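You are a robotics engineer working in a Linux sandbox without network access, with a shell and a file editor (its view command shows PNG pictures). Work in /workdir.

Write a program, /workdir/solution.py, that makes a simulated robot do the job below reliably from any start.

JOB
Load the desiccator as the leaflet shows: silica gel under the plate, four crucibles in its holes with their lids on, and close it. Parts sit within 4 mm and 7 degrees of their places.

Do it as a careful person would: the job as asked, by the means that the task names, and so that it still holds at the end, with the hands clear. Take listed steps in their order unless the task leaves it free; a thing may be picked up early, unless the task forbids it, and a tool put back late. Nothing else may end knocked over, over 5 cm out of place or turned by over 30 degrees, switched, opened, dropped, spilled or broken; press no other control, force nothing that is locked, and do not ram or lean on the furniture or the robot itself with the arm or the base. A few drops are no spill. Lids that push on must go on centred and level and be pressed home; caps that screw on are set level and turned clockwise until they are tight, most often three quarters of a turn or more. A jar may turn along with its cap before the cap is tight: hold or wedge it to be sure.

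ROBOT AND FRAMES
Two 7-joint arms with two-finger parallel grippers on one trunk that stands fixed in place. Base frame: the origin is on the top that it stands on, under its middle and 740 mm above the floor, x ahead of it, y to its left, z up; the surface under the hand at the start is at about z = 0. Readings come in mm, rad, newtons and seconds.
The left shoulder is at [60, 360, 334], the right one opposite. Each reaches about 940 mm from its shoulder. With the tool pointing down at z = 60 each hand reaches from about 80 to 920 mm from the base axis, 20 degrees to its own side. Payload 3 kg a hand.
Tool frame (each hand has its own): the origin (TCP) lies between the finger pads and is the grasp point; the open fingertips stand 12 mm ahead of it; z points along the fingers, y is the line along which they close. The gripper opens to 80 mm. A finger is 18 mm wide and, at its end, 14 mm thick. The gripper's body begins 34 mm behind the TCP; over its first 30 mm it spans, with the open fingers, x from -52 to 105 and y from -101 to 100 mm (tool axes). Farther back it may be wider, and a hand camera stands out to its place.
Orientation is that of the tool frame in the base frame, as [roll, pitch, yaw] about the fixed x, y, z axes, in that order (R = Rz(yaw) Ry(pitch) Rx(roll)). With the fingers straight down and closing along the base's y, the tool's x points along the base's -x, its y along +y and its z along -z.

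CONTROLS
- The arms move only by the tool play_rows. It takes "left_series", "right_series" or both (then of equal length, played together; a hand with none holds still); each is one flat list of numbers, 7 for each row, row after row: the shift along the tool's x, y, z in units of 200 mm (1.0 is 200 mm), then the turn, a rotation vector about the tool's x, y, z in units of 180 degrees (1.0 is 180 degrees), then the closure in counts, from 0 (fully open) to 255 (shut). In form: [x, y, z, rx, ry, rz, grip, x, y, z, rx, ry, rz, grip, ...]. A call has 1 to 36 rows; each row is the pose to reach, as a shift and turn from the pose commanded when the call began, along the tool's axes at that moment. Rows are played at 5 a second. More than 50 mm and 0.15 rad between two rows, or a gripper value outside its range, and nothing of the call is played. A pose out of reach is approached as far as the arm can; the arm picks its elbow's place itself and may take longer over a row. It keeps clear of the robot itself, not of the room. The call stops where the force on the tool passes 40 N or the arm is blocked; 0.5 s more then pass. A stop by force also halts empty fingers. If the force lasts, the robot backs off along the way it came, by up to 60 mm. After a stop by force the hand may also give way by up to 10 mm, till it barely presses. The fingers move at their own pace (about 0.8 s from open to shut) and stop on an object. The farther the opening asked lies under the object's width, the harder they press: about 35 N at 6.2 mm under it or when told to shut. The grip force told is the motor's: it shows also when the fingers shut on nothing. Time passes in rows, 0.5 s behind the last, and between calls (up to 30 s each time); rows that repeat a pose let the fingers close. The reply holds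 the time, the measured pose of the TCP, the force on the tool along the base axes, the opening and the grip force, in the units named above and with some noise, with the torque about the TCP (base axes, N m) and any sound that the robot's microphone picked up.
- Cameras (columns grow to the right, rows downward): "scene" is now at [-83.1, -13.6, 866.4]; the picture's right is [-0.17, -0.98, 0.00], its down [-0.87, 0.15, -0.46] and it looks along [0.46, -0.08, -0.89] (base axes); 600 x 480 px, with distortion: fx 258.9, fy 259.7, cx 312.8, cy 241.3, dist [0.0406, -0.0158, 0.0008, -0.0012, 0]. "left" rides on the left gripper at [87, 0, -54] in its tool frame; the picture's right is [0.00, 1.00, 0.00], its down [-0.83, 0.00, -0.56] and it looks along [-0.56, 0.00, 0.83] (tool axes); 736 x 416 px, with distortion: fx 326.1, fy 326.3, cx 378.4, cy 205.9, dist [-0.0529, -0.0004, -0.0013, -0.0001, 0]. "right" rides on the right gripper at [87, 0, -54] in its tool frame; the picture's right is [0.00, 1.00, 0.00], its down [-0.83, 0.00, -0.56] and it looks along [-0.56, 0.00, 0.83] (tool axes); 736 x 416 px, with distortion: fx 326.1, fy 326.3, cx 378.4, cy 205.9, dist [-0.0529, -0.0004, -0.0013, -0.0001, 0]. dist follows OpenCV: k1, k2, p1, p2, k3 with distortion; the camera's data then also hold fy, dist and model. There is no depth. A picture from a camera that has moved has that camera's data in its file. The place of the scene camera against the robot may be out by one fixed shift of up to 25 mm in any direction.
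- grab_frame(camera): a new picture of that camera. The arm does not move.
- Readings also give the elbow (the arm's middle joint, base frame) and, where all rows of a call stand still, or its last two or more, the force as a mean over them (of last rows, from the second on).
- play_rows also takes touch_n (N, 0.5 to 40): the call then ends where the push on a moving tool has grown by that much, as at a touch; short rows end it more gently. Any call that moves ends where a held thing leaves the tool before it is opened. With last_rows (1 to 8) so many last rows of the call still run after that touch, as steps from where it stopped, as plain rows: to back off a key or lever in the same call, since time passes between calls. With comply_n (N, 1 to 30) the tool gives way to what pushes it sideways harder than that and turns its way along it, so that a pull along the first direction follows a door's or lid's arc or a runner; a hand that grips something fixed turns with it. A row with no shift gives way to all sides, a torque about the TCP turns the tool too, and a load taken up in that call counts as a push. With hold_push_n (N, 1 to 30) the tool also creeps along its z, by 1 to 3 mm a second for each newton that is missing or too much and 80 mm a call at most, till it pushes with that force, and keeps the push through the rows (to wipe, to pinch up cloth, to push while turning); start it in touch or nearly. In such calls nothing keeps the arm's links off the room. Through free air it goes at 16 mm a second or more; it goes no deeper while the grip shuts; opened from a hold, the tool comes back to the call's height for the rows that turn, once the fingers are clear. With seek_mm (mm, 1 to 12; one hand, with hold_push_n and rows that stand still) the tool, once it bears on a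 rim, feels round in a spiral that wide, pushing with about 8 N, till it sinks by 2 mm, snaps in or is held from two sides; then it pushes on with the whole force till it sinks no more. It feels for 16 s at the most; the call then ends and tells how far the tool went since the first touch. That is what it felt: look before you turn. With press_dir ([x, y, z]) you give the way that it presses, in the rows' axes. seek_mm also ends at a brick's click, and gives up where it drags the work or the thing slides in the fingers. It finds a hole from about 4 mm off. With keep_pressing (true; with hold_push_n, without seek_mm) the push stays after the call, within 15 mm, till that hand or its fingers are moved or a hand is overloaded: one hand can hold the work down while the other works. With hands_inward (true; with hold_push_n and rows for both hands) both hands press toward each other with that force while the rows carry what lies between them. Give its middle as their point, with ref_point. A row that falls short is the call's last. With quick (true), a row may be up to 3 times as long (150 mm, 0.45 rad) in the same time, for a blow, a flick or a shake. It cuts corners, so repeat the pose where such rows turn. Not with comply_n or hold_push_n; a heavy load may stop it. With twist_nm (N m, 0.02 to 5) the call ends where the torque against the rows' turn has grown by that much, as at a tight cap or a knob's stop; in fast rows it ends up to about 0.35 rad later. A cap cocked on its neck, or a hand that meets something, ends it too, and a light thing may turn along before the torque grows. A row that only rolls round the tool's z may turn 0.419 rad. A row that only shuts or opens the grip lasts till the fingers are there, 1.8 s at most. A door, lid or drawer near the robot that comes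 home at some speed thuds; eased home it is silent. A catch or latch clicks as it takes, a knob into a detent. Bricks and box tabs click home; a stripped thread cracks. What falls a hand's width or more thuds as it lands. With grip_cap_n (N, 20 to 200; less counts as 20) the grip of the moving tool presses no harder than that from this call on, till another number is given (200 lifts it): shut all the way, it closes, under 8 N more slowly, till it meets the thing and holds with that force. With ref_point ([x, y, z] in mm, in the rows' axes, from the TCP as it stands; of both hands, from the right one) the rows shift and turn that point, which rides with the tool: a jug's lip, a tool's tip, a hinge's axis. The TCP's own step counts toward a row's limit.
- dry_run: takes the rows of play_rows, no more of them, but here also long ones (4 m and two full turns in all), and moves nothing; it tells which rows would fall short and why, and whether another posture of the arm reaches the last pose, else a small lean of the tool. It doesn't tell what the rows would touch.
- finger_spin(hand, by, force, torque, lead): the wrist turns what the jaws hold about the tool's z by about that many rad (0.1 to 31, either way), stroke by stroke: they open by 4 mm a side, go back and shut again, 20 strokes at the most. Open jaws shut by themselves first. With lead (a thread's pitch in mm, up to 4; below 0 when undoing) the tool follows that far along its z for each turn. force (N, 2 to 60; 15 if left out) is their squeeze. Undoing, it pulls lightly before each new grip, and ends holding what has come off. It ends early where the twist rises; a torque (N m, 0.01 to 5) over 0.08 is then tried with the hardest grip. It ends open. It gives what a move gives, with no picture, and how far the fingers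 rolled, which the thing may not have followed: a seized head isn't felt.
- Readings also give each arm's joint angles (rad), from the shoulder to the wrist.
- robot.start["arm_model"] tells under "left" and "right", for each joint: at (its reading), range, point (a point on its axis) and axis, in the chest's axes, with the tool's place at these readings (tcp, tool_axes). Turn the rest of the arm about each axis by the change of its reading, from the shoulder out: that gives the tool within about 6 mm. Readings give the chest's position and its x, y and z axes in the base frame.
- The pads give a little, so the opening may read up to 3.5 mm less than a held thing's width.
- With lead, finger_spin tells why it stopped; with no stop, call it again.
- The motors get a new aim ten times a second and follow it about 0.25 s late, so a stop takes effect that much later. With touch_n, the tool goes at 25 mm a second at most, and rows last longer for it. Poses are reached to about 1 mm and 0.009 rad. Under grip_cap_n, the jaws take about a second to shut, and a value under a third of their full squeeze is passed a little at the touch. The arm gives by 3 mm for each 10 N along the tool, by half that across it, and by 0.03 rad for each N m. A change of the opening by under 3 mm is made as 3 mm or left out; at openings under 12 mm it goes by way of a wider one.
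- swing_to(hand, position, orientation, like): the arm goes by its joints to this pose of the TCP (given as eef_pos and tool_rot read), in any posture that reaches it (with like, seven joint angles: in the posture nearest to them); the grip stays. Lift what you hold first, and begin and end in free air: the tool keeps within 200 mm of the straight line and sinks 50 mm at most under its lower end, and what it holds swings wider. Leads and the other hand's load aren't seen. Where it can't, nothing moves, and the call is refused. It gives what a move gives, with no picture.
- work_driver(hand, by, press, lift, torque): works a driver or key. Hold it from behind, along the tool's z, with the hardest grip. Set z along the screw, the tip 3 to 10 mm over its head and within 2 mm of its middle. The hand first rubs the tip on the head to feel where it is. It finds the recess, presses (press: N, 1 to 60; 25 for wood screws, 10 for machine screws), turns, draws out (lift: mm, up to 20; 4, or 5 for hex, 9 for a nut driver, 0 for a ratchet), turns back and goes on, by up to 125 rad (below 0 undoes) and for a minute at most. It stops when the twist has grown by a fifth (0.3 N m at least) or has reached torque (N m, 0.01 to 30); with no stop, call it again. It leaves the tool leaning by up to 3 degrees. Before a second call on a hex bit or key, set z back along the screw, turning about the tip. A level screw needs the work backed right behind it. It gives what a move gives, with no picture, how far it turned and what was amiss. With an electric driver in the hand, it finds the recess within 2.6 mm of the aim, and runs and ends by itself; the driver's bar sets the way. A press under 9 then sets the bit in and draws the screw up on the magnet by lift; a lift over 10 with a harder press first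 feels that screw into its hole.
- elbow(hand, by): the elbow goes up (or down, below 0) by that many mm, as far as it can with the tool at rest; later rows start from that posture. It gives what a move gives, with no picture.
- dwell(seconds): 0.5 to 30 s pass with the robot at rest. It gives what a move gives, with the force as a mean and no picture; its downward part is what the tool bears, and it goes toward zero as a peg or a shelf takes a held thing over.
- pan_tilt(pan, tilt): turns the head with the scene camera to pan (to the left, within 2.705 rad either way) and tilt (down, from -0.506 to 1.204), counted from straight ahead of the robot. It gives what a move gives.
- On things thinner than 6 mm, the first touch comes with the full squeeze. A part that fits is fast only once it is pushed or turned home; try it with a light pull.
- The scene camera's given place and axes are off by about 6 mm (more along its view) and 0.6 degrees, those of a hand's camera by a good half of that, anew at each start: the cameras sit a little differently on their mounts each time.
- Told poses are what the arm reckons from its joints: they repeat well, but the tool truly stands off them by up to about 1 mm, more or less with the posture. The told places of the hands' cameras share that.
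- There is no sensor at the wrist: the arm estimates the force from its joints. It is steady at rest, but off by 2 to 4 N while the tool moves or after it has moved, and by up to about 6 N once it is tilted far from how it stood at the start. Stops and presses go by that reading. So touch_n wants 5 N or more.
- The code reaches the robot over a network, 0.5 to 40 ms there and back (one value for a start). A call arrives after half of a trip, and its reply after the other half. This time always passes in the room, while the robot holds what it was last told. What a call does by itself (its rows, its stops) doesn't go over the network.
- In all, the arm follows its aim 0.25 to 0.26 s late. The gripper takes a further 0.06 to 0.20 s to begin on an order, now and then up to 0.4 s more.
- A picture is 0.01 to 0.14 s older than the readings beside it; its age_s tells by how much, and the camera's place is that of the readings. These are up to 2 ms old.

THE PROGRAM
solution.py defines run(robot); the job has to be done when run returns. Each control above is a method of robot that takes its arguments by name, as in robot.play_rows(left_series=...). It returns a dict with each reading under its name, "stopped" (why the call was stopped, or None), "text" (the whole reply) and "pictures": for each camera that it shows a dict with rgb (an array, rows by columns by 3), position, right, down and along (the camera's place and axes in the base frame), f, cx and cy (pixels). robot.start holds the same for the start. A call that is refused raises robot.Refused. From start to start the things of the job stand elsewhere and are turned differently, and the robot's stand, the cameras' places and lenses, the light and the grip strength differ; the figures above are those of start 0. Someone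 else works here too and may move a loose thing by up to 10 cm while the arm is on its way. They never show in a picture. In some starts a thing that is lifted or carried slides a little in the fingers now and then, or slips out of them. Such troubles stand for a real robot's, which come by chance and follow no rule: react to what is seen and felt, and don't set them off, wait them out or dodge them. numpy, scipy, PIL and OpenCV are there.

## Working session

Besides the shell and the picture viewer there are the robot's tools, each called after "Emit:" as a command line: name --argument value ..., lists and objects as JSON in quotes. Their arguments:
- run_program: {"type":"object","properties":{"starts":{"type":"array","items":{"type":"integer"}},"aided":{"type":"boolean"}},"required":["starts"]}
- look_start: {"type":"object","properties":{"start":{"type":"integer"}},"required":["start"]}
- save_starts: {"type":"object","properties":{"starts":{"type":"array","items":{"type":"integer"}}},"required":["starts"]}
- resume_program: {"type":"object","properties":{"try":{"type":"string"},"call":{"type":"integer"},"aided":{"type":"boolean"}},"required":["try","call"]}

Start 0 reads:
clock: 0.0
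left_eef_pos: [629.2, 280.1, 324.5]
left_tool_rot: [3.141, 0.0, 3.142]
left_force: [0.0, 0.0, 0.0]
left_wrist_torque: [0.0, 0.0, 0.0]
left_grip_width: 80.0
left_grip_force: 0.1
left_joint angles: [0.084, 0.087, 0.058, 1.979, -0.005, 1.075, 0.143]
left_elbow: [169.0, 346.0, 642.0]
right_eef_pos: [651.3, -149.3, 355.2]
right_tool_rot: [-3.142, 0.001, 3.141]
right_force: [0.0, 0.0, 0.0]
right_wrist_torque: [0.0, 0.0, 0.0]
right_grip_width: 80.0
right_grip_force: 0.0
right_joint angles: [0.271, 0.229, 0.08, 1.712, -0.019, 1.203, 0.354]
right_elbow: [204.2, -312.8, 623.1]
chest position: [-0.0, 0.0, 334.0]
chest axes: [[1.0, 0.0, 0.0], [0.0, 1.0, 0.0], [0.0, 0.0, 1.0]]
head pan, tilt: [-0.175, 1.089]
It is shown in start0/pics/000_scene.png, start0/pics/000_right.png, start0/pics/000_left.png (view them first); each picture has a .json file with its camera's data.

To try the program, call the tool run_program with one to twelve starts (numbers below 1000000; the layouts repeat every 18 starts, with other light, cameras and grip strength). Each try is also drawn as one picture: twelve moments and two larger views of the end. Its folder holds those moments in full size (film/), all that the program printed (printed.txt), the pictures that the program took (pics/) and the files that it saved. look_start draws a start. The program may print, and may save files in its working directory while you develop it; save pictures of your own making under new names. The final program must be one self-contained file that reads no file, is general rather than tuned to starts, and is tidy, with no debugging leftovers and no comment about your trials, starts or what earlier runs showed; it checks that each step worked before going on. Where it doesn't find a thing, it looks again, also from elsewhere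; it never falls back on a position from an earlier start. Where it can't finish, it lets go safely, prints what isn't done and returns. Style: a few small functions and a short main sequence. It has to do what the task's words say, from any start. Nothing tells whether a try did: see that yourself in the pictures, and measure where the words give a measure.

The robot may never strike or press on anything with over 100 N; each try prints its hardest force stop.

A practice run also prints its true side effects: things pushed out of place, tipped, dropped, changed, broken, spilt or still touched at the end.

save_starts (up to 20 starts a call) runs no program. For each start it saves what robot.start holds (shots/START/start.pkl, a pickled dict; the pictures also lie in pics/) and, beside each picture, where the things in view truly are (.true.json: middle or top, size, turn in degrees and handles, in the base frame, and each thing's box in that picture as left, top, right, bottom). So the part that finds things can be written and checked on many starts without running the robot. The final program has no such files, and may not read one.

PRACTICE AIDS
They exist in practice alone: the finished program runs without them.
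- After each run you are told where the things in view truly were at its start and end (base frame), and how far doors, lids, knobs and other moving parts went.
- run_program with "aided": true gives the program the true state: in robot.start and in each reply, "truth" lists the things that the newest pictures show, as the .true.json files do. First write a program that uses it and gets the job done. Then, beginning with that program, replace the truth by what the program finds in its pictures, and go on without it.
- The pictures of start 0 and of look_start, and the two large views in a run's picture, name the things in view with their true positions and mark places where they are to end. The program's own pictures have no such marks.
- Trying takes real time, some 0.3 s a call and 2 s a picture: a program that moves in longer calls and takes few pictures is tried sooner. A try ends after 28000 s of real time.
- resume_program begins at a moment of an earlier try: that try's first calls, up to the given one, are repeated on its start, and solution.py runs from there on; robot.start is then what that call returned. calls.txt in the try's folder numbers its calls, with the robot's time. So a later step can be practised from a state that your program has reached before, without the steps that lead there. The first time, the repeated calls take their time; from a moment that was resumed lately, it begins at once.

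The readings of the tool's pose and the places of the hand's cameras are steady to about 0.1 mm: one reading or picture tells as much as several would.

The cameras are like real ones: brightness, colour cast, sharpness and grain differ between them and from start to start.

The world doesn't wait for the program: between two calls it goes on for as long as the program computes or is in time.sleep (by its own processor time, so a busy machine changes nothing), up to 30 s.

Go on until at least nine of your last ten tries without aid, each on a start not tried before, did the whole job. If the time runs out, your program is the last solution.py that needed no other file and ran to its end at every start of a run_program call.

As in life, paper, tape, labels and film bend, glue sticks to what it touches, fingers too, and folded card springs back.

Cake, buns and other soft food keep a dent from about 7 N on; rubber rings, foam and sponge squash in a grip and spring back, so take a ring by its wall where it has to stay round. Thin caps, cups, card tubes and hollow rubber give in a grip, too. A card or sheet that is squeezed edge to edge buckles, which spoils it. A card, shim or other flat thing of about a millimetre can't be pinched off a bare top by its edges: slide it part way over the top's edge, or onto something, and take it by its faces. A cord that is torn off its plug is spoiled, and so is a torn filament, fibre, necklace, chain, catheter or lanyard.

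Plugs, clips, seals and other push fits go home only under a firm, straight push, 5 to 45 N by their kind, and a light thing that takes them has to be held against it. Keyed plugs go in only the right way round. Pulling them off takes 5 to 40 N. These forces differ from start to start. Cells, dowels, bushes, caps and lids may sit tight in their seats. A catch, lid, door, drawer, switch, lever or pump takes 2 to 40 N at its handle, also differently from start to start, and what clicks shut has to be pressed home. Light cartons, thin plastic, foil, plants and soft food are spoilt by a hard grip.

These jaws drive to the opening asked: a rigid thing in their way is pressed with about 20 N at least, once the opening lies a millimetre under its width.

```bash
cd /workdir; ls -laR . | head -50; cat start0/pics/*.json; nproc; free -g; python3 -c "import cv2, scipy, numpy, sys; print(cv2.__version__, scipy.__version__, numpy.__version__, sys.version)"
```

```text
.:
total 16
drwxr-xr-x  4 agent agent 4096 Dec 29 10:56 .
drwxr-xr-x 22 root  root  4096 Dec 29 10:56 ..
drwxr-xr-x  2 agent agent 4096 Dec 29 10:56 pics
drwxr-xr-x  3 agent agent 4096 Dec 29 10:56 start0

./pics:
total 8
drwxr-xr-x 2 agent agent 4096 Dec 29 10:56 .
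drwxr-xr-x 4 agent agent 4096 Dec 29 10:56 ..

./start0:
total 12
drwxr-xr-x 3 agent agent 4096 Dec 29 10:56 .
drwxr-xr-x 4 agent agent 4096 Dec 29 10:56 ..
drwxr-xr-x 2 agent agent 4096 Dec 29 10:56 pics

./start0/pics:
total 1100
drwxr-xr-x 2 agent agent   4096 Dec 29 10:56 .
drwxr-xr-x 3 agent agent   4096 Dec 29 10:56 ..
-rw-r--r-- 1 agent agent    269 Jan  1  1970 000_left.json
-rw-r--r-- 1 agent agent 335530 Jan  1  1970 000_left.png
-rw-r--r-- 1 agent agent    274 Jan  1  1970 000_right.json
-rw-r--r-- 1 agent agent 365726 Jan  1  1970 000_right.png
-rw-r--r-- 1 agent agent    273 Jan  1  1970 000_scene.json
-rw-r--r-- 1 agent agent 399486 Jan  1  1970 000_scene.png
{"position": [542.2, 280.1, 378.2], "right": [0.0, 1.0, -0.0006], "down": [0.8272, 0.0002, 0.562], "along": [0.562, -0.0005, -0.8272], "f": 326.1, "cx": 378.4, "cy": 205.9, "fy": 326.3, "dist": [-0.0529, -0.0004, -0.0013, -0.0001, 0], "model": "radial", "age_s": 0.023}{"position": [565.8, -148.6, 408.8], "right": [0.0004, 1.0, -0.0005], "down": [0.8265, -0.0001, 0.563], "along": [0.563, -0.0006, -0.8265], "f": 326.1, "cx": 378.4, "cy": 205.9, "fy": 326.3, "dist": [-0.0529, -0.0004, -0.0013, -0.0001, 0], "model": "radial", "age_s": 0.047}{"position": [-83.1, -13.6, 866.4], "right": [-0.174, -0.9847, 0.0], "down": [-0.8728, 0.1542, -0.463], "along": [0.4559, -0.0806, -0.8864], "f": 258.9, "cx": 312.8, "cy": 241.3, "fy": 259.7, "dist": [0.0406, -0.0158, 0.0008, -0.0012, 0], "model": "radial", "age_s": 0.044}2
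               total        used        free      shared  buff/cache   available
Mem:               3           0           3           0           0           3
Swap:              0           0           0
4.12.0 1.16.1 2.3.5 3.13.15 (main, Aug  5 2026, 12:25:43) [GCC 15.3.0]
```

View /workdir/start0/pics/000_scene.png

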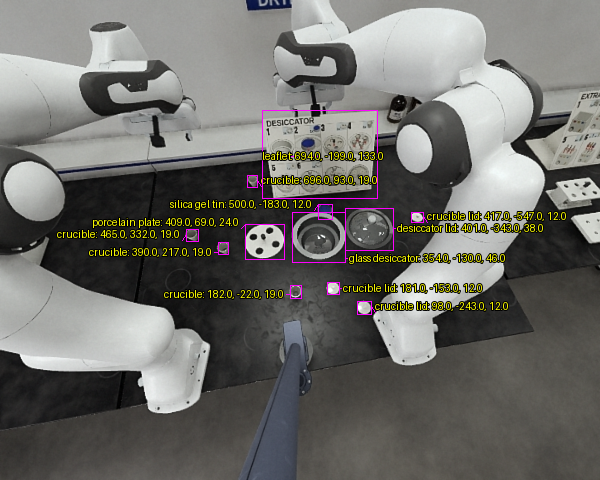

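View /workdir/start0/pics/000_right.png

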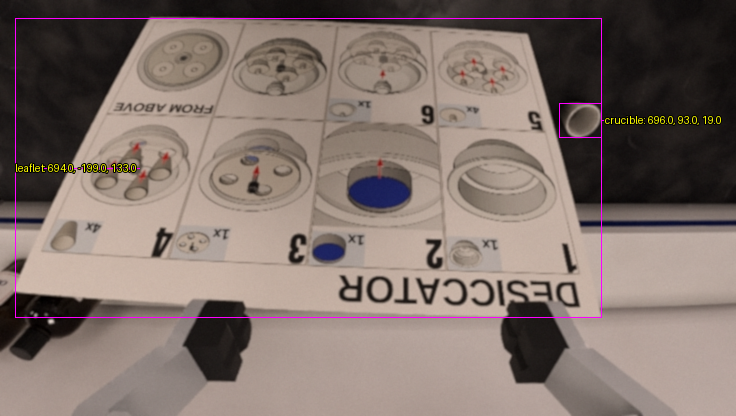

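View /workdir/start0/pics/000_left.png

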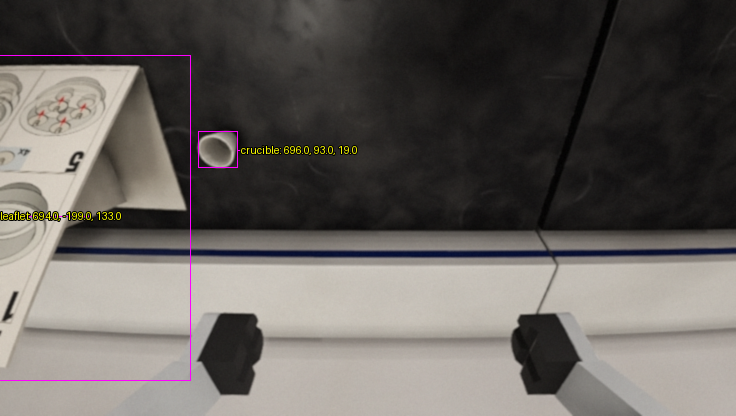

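Emit:
save_starts --starts '[0,1,2,3,4,5,6,7,8,9,10,11,12,13,14,15,16,17]'

```text
shots/0: start.pkl, pics/000_scene.true.json, pics/000_right.true.json, pics/000_left.true.json
shots/1: start.pkl, pics/000_scene.true.json, pics/000_right.true.json, pics/000_left.true.json
shots/2: start.pkl, pics/000_scene.true.json, pics/000_right.true.json, pics/000_left.true.json
shots/3: start.pkl, pics/000_scene.true.json, pics/000_right.true.json, pics/000_left.true.json
shots/4: start.pkl, pics/000_scene.true.json, pics/000_right.true.json, pics/000_left.true.json
shots/5: start.pkl, pics/000_scene.true.json, pics/000_right.true.json, pics/000_left.true.json
shots/6: start.pkl, pics/000_scene.true.json, pics/000_right.true.json, pics/000_left.true.json
shots/7: start.pkl, pics/000_scene.true.json, pics/000_right.true.json, pics/000_left.true.json
shots/8: start.pkl, pics/000_scene.true.json, pics/000_right.true.json, pics/000_left.true.json
shots/9: start.pkl, pics/000_scene.true.json, pics/000_right.true.json, pics/000_left.true.json
shots/10: start.pkl, pics/000_scene.true.json, pics/000_right.true.json, pics/000_left.true.json
shots/11: start.pkl, pics/000_scene.true.json, pics/000_right.true.json, pics/000_left.true.json
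shots/12: start.pkl, pics/000_scene.true.json, pics/000_right.true.json, pics/000_left.true.json
shots/13: start.pkl, pics/000_scene.true.json, pics/000_right.true.json, pics/000_left.true.json
shots/14: start.pkl, pics/000_scene.true.json, pics/000_right.true.json, pics/000_left.true.json
shots/15: start.pkl, pics/000_scene.true.json, pics/000_right.true.json, pics/000_left.true.json
shots/16: start.pkl, pics/000_scene.true.json, pics/000_right.true.json, pics/000_left.true.json
shots/17: start.pkl, pics/000_scene.true.json, pics/000_right.true.json, pics/000_left.true.json
```

```bash
cd /workdir; python3 -c "
from PIL import Image
im=Image.open('start0/pics/000_right.png').rotate(180).crop((120,80,736,416)).resize((1848,1008),Image.LANCZOS); im.save('/tmp/leaf.png')
"
```

```text
(no output)
```

View /tmp/leaf.png

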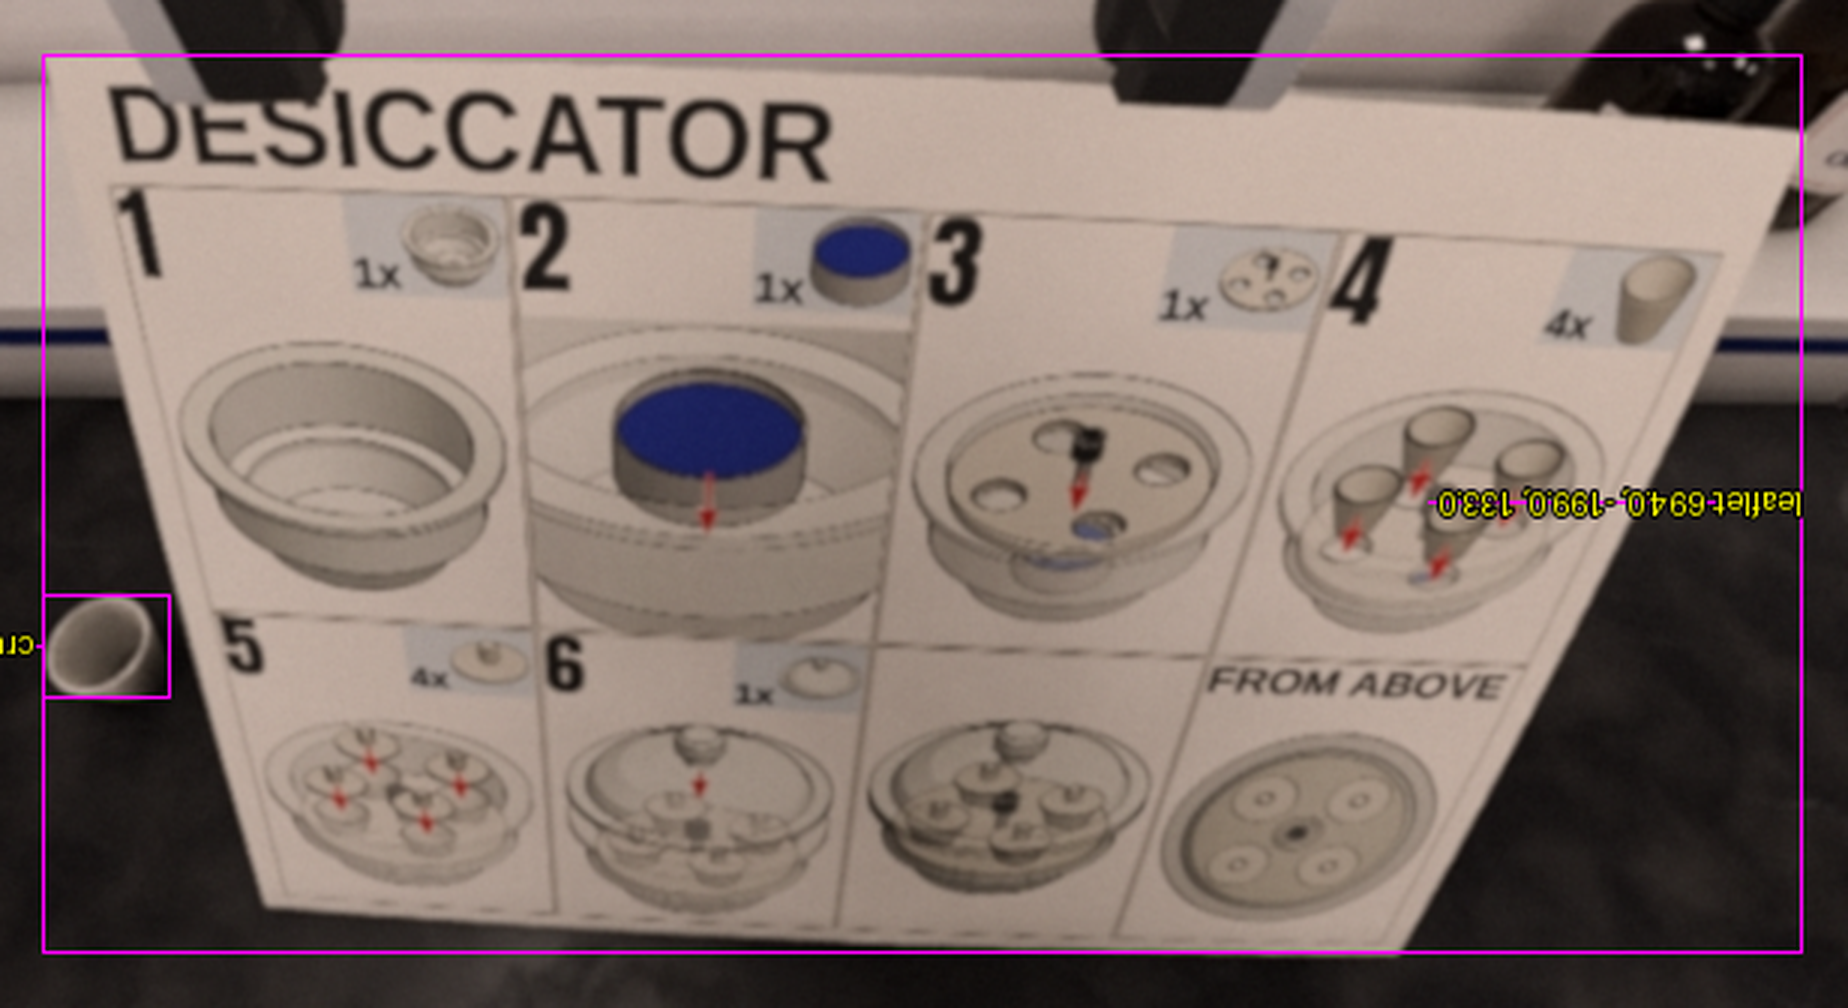

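```bash
cd /workdir; ls -R shots/0; cat shots/0/pics/000_scene.true.json; echo; python3 -c "
import pickle,pprint
s=pickle.load(open('shots/0/start.pkl','rb'))
for k,v in s.items():
    if k=='pictures':
        for c,p in v.items(): print(c,{kk:(vv if kk!='rgb' else vv.shape) for kk,vv in p.items()})
    else: print(k,v)
"
```

```text
shots/0:
pics
start.pkl

shots/0/pics:
000_left.json
000_left.png
000_left.true.json
000_right.json
000_right.png
000_right.true.json
000_scene.json
000_scene.png
000_scene.true.json
{"time_s": 0.0, "things": [{"name": "glass desiccator", "centre": [354.0, -130.0, 46.0], "size": [186.0, 186.0, 92.0], "yaw": 90.0, "tilt": 0, "foot_top_z": [0.0, 92.0], "box": [292, 212, 345, 262]}, {"name": "silica gel tin", "centre": [500.0, -183.0, 12.0], "size": [58.0, 58.0, 23.0], "yaw": -169.0, "tilt": 0, "foot_top_z": [0.0, 23.0], "box": [318, 204, 332, 219]}, {"name": "porcelain plate", "centre": [409.0, 69.0, 24.0], "size": [148.0, 148.0, 47.0], "yaw": 16.0, "tilt": 0, "foot_top_z": [0.0, 47.0], "box": [245, 224, 284, 259]}, {"name": "crucible", "centre": [465.0, 332.0, 19.0], "size": [39.0, 39.0, 37.0], "yaw": -85.0, "tilt": 0, "foot_top_z": [0.0, 37.0], "box": [186, 229, 198, 241]}, {"name": "crucible lid", "centre": [98.0, -243.0, 12.0], "size": [44.0, 44.0, 24.0], "yaw": -106.0, "tilt": 0, "foot_top_z": [0.0, 24.0], "box": [357, 301, 371, 314]}, {"name": "crucible", "centre": [182.0, -22.0, 19.0], "size": [39.0, 39.0, 37.0], "yaw": 146.0, "tilt": 0, "foot_top_z": [0.0, 37.0], "box": [290, 285, 301, 298]}, {"name": "crucible lid", "centre": [181.0, -153.0, 12.0], "size": [44.0, 44.0, 24.0], "yaw": 132.0, "tilt": 0, "foot_top_z": [0.0, 24.0], "box": [327, 282, 339, 294]}, {"name": "crucible", "centre": [696.0, 93.0, 19.0], "size": [39.0, 39.0, 37.0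], "yaw": -38.0, "tilt": 0, "foot_top_z": [0.0, 37.0], "box": [247, 175, 257, 187]}, {"name": "crucible lid", "centre": [417.0, -547.0, 12.0], "size": [44.0, 44.0, 24.0], "yaw": 61.0, "tilt": 0, "foot_top_z": [0.0, 24.0], "box": [411, 212, 423, 222]}, {"name": "crucible", "centre": [390.0, 217.0, 19.0], "size": [39.0, 39.0, 37.0], "yaw": 111.0, "tilt": 0, "foot_top_z": [0.0, 37.0], "box": [218, 242, 228, 254]}, {"name": "desiccator lid", "centre": [401.0, -343.0, 38.0], "size": [184.0, 184.0, 75.0], "yaw": 82.0, "tilt": 0, "foot_top_z": [0.0, 75.0], "box": [345, 208, 393, 250]}, {"name": "leaflet", "centre": [694.0, -199.0, 133.0], "size": [420.0, 193.0, 265.0], "yaw": -93.0, "tilt": 0, "foot_top_z": [0.0, 265.0], "box": [262, 110, 377, 198]}]}
stopped None
text clock: 0.0
left_eef_pos: [629.2, 280.1, 324.5]
left_tool_rot: [3.141, 0.0, 3.142]
left_force: [0.0, 0.0, 0.0]
left_wrist_torque: [0.0, 0.0, 0.0]
left_grip_width: 80.0
left_grip_force: 0.1
left_joint angles: [0.084, 0.087, 0.058, 1.979, -0.005, 1.075, 0.143]
left_elbow: [169.0, 346.0, 642.0]
right_eef_pos: [651.3, -149.3, 355.2]
right_tool_rot: [-3.142, 0.001, 3.141]
right_force: [0.0, 0.0, 0.0]
right_wrist_torque: [0.0, 0.0, 0.0]
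right_grip_width: 80.0
right_grip_force: 0.0
right_joint angles: [0.271, 0.229, 0.08, 1.712, -0.019, 1.203, 0.354]
right_elbow: [204.2, -312.8, 623.1]
chest position: [-0.0, 0.0, 334.0]
chest axes: [[1.0, 0.0, 0.0], [0.0, 1.0, 0.0], [0.0, 0.0, 1.0]]
head pan, tilt: [-0.175, 1.089]
clock 0.0
left_eef_pos [629.2, 280.1, 324.5]
left_tool_rot [3.141, 0.0, 3.142]
left_force [0.0, 0.0, 0.0]
left_wrist_torque [0.0, 0.0, 0.0]
left_grip_width 80.0
left_grip_force 0.1
left_joint angles [0.084, 0.087, 0.058, 1.979, -0.005, 1.075, 0.143]
left_elbow [169.0, 346.0, 642.0]
right_eef_pos [651.3, -149.3, 355.2]
right_tool_rot [-3.142, 0.001, 3.141]
right_force [0.0, 0.0, 0.0]
right_wrist_torque [0.0, 0.0, 0.0]
right_grip_width 80.0
right_grip_force 0.0
right_joint angles [0.271, 0.229, 0.08, 1.712, -0.019, 1.203, 0.354]
right_elbow [204.2, -312.8, 623.1]
chest position [-0.0, 0.0, 334.0]
chest axes [[1.0, 0.0, 0.0], [0.0, 1.0, 0.0], [0.0, 0.0, 1.0]]
head pan, tilt [-0.175, 1.089]
scene {'position': array([-83.1, -13.6, 866.4]), 'right': array([-0.174 , -0.9847,  0.    ]), 'down': array([-0.8728,  0.1542, -0.463 ]), 'along': array([ 0.4559, -0.0806, -0.8864]), 'f': 258.9, 'cx': 312.8, 'cy': 241.3, 'fy': 259.7, 'dist': array([ 0.0406, -0.0158,  0.0008, -0.0012,  0.    ]), 'model': 'radial', 'age_s': 0.044, 'rgb': (480, 600, 3)}
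right {'position': array([ 565.8, -148.6,  408.8]), 'right': array([ 4.e-04,  1.e+00, -5.e-04]), 'down': array([ 8.265e-01, -1.000e-04,  5.630e-01]), 'along': array([ 5.630e-01, -6.000e-04, -8.265e-01]), 'f': 326.1, 'cx': 378.4, 'cy': 205.9, 'fy': 326.3, 'dist': array([-0.0529, -0.0004, -0.0013, -0.0001,  0.    ]), 'model': 'radial', 'age_s': 0.047, 'rgb': (416, 736, 3)}
left {'position': array([542.2, 280.1, 378.2]), 'right': array([ 0.e+00,  1.e+00, -6.e-04]), 'down': array([8.272e-01, 2.000e-04, 5.620e-01]), 'along': array([ 5.620e-01, -5.000e-04, -8.272e-01]), 'f': 326.1, 'cx': 378.4, 'cy': 205.9, 'fy': 326.3, 'dist': array([-0.0529, -0.0004, -0.0013, -0.0001,  0.    ]), 'model': 'radial', 'age_s': 0.023, 'rgb': (416, 736, 3)}
arm_model {'left': {'at': [0.08412, 0.08744, 0.0569, 1.97955, -0.00559, 1.07477, 0.14382], 'range': [[-2.86234, 2.86234], [-1.72788, 1.72788], [-2.86234, 2.86234], [0.10472, 3.03687], [-2.86234, 2.86234], [-0.57596, 3.12414], [-3.64774, 2.07694]], 'point': [[60.0, 360.0, 0.0], [60.0, 360.0, 0.0], [87.5, 357.7, 314.8], [168.9, 346.1, 307.6], [542.0, 292.6, 197.4], [542.0, 292.6, 197.4], [629.1, 280.0, 90.4]], 'axis': [[0.0, 0.0, -1.0], [0.0841, 0.9965, 0.0], [-0.087, 0.0073, -0.9962], [0.1404, 0.9901, -0.005], [-0.8704, 0.1258, 0.476], [0.1431, 0.9897, 0.0], [0.0001, 0.0, 1.0]], 'slides': [False, False, False, False, False, False, False], 'tcp': [629.1, 280.0, -9.6], 'tool_axes': [[-1.0, -0.0002, 0.0001], [-0.0002, 1.0, 0.0], [-0.0001, 0.0, -1.0]]}, 'right': {'at': [0.27018, 0.22829, 0.07959, 1.7113, -0.01937, 1.20183, 0.35465], 'range': [[-2.86234, 2.86234], [-1.72788, 1.72788], [-2.86234, 2.86234], [0.10472, 3.03687], [-2.86234, 2.86234], [-0.57596, 3.12414], [-3.64774, 2.07694]], 'point': [[60.0, -360.0, 0.0], [60.0, -360.0, 0.0], [128.9, -340.9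, 307.8], [204.4, -313.2, 289.2], [568.7, -180.0, 228.1], [568.7, -180.0, 228.1], [651.4, -149.4, 121.1]], 'axis': [[0.0, 0.0, 1.0], [-0.2669, 0.9637, 0.0], [0.218, 0.0604, 0.9741], [-0.3407, 0.94, 0.018], [0.875, 0.324, -0.3597], [-0.3473, 0.9378, -0.0001], [0.0009, 0.0002, -1.0]], 'slides': [False, False, False, False, False, False, False], 'tcp': [651.4, -149.4, 21.1], 'tool_axes': [[-1.0, 0.0, -0.0009], [-0.0001, 1.0, 0.0002], [0.0009, 0.0002, -1.0]]}}
```

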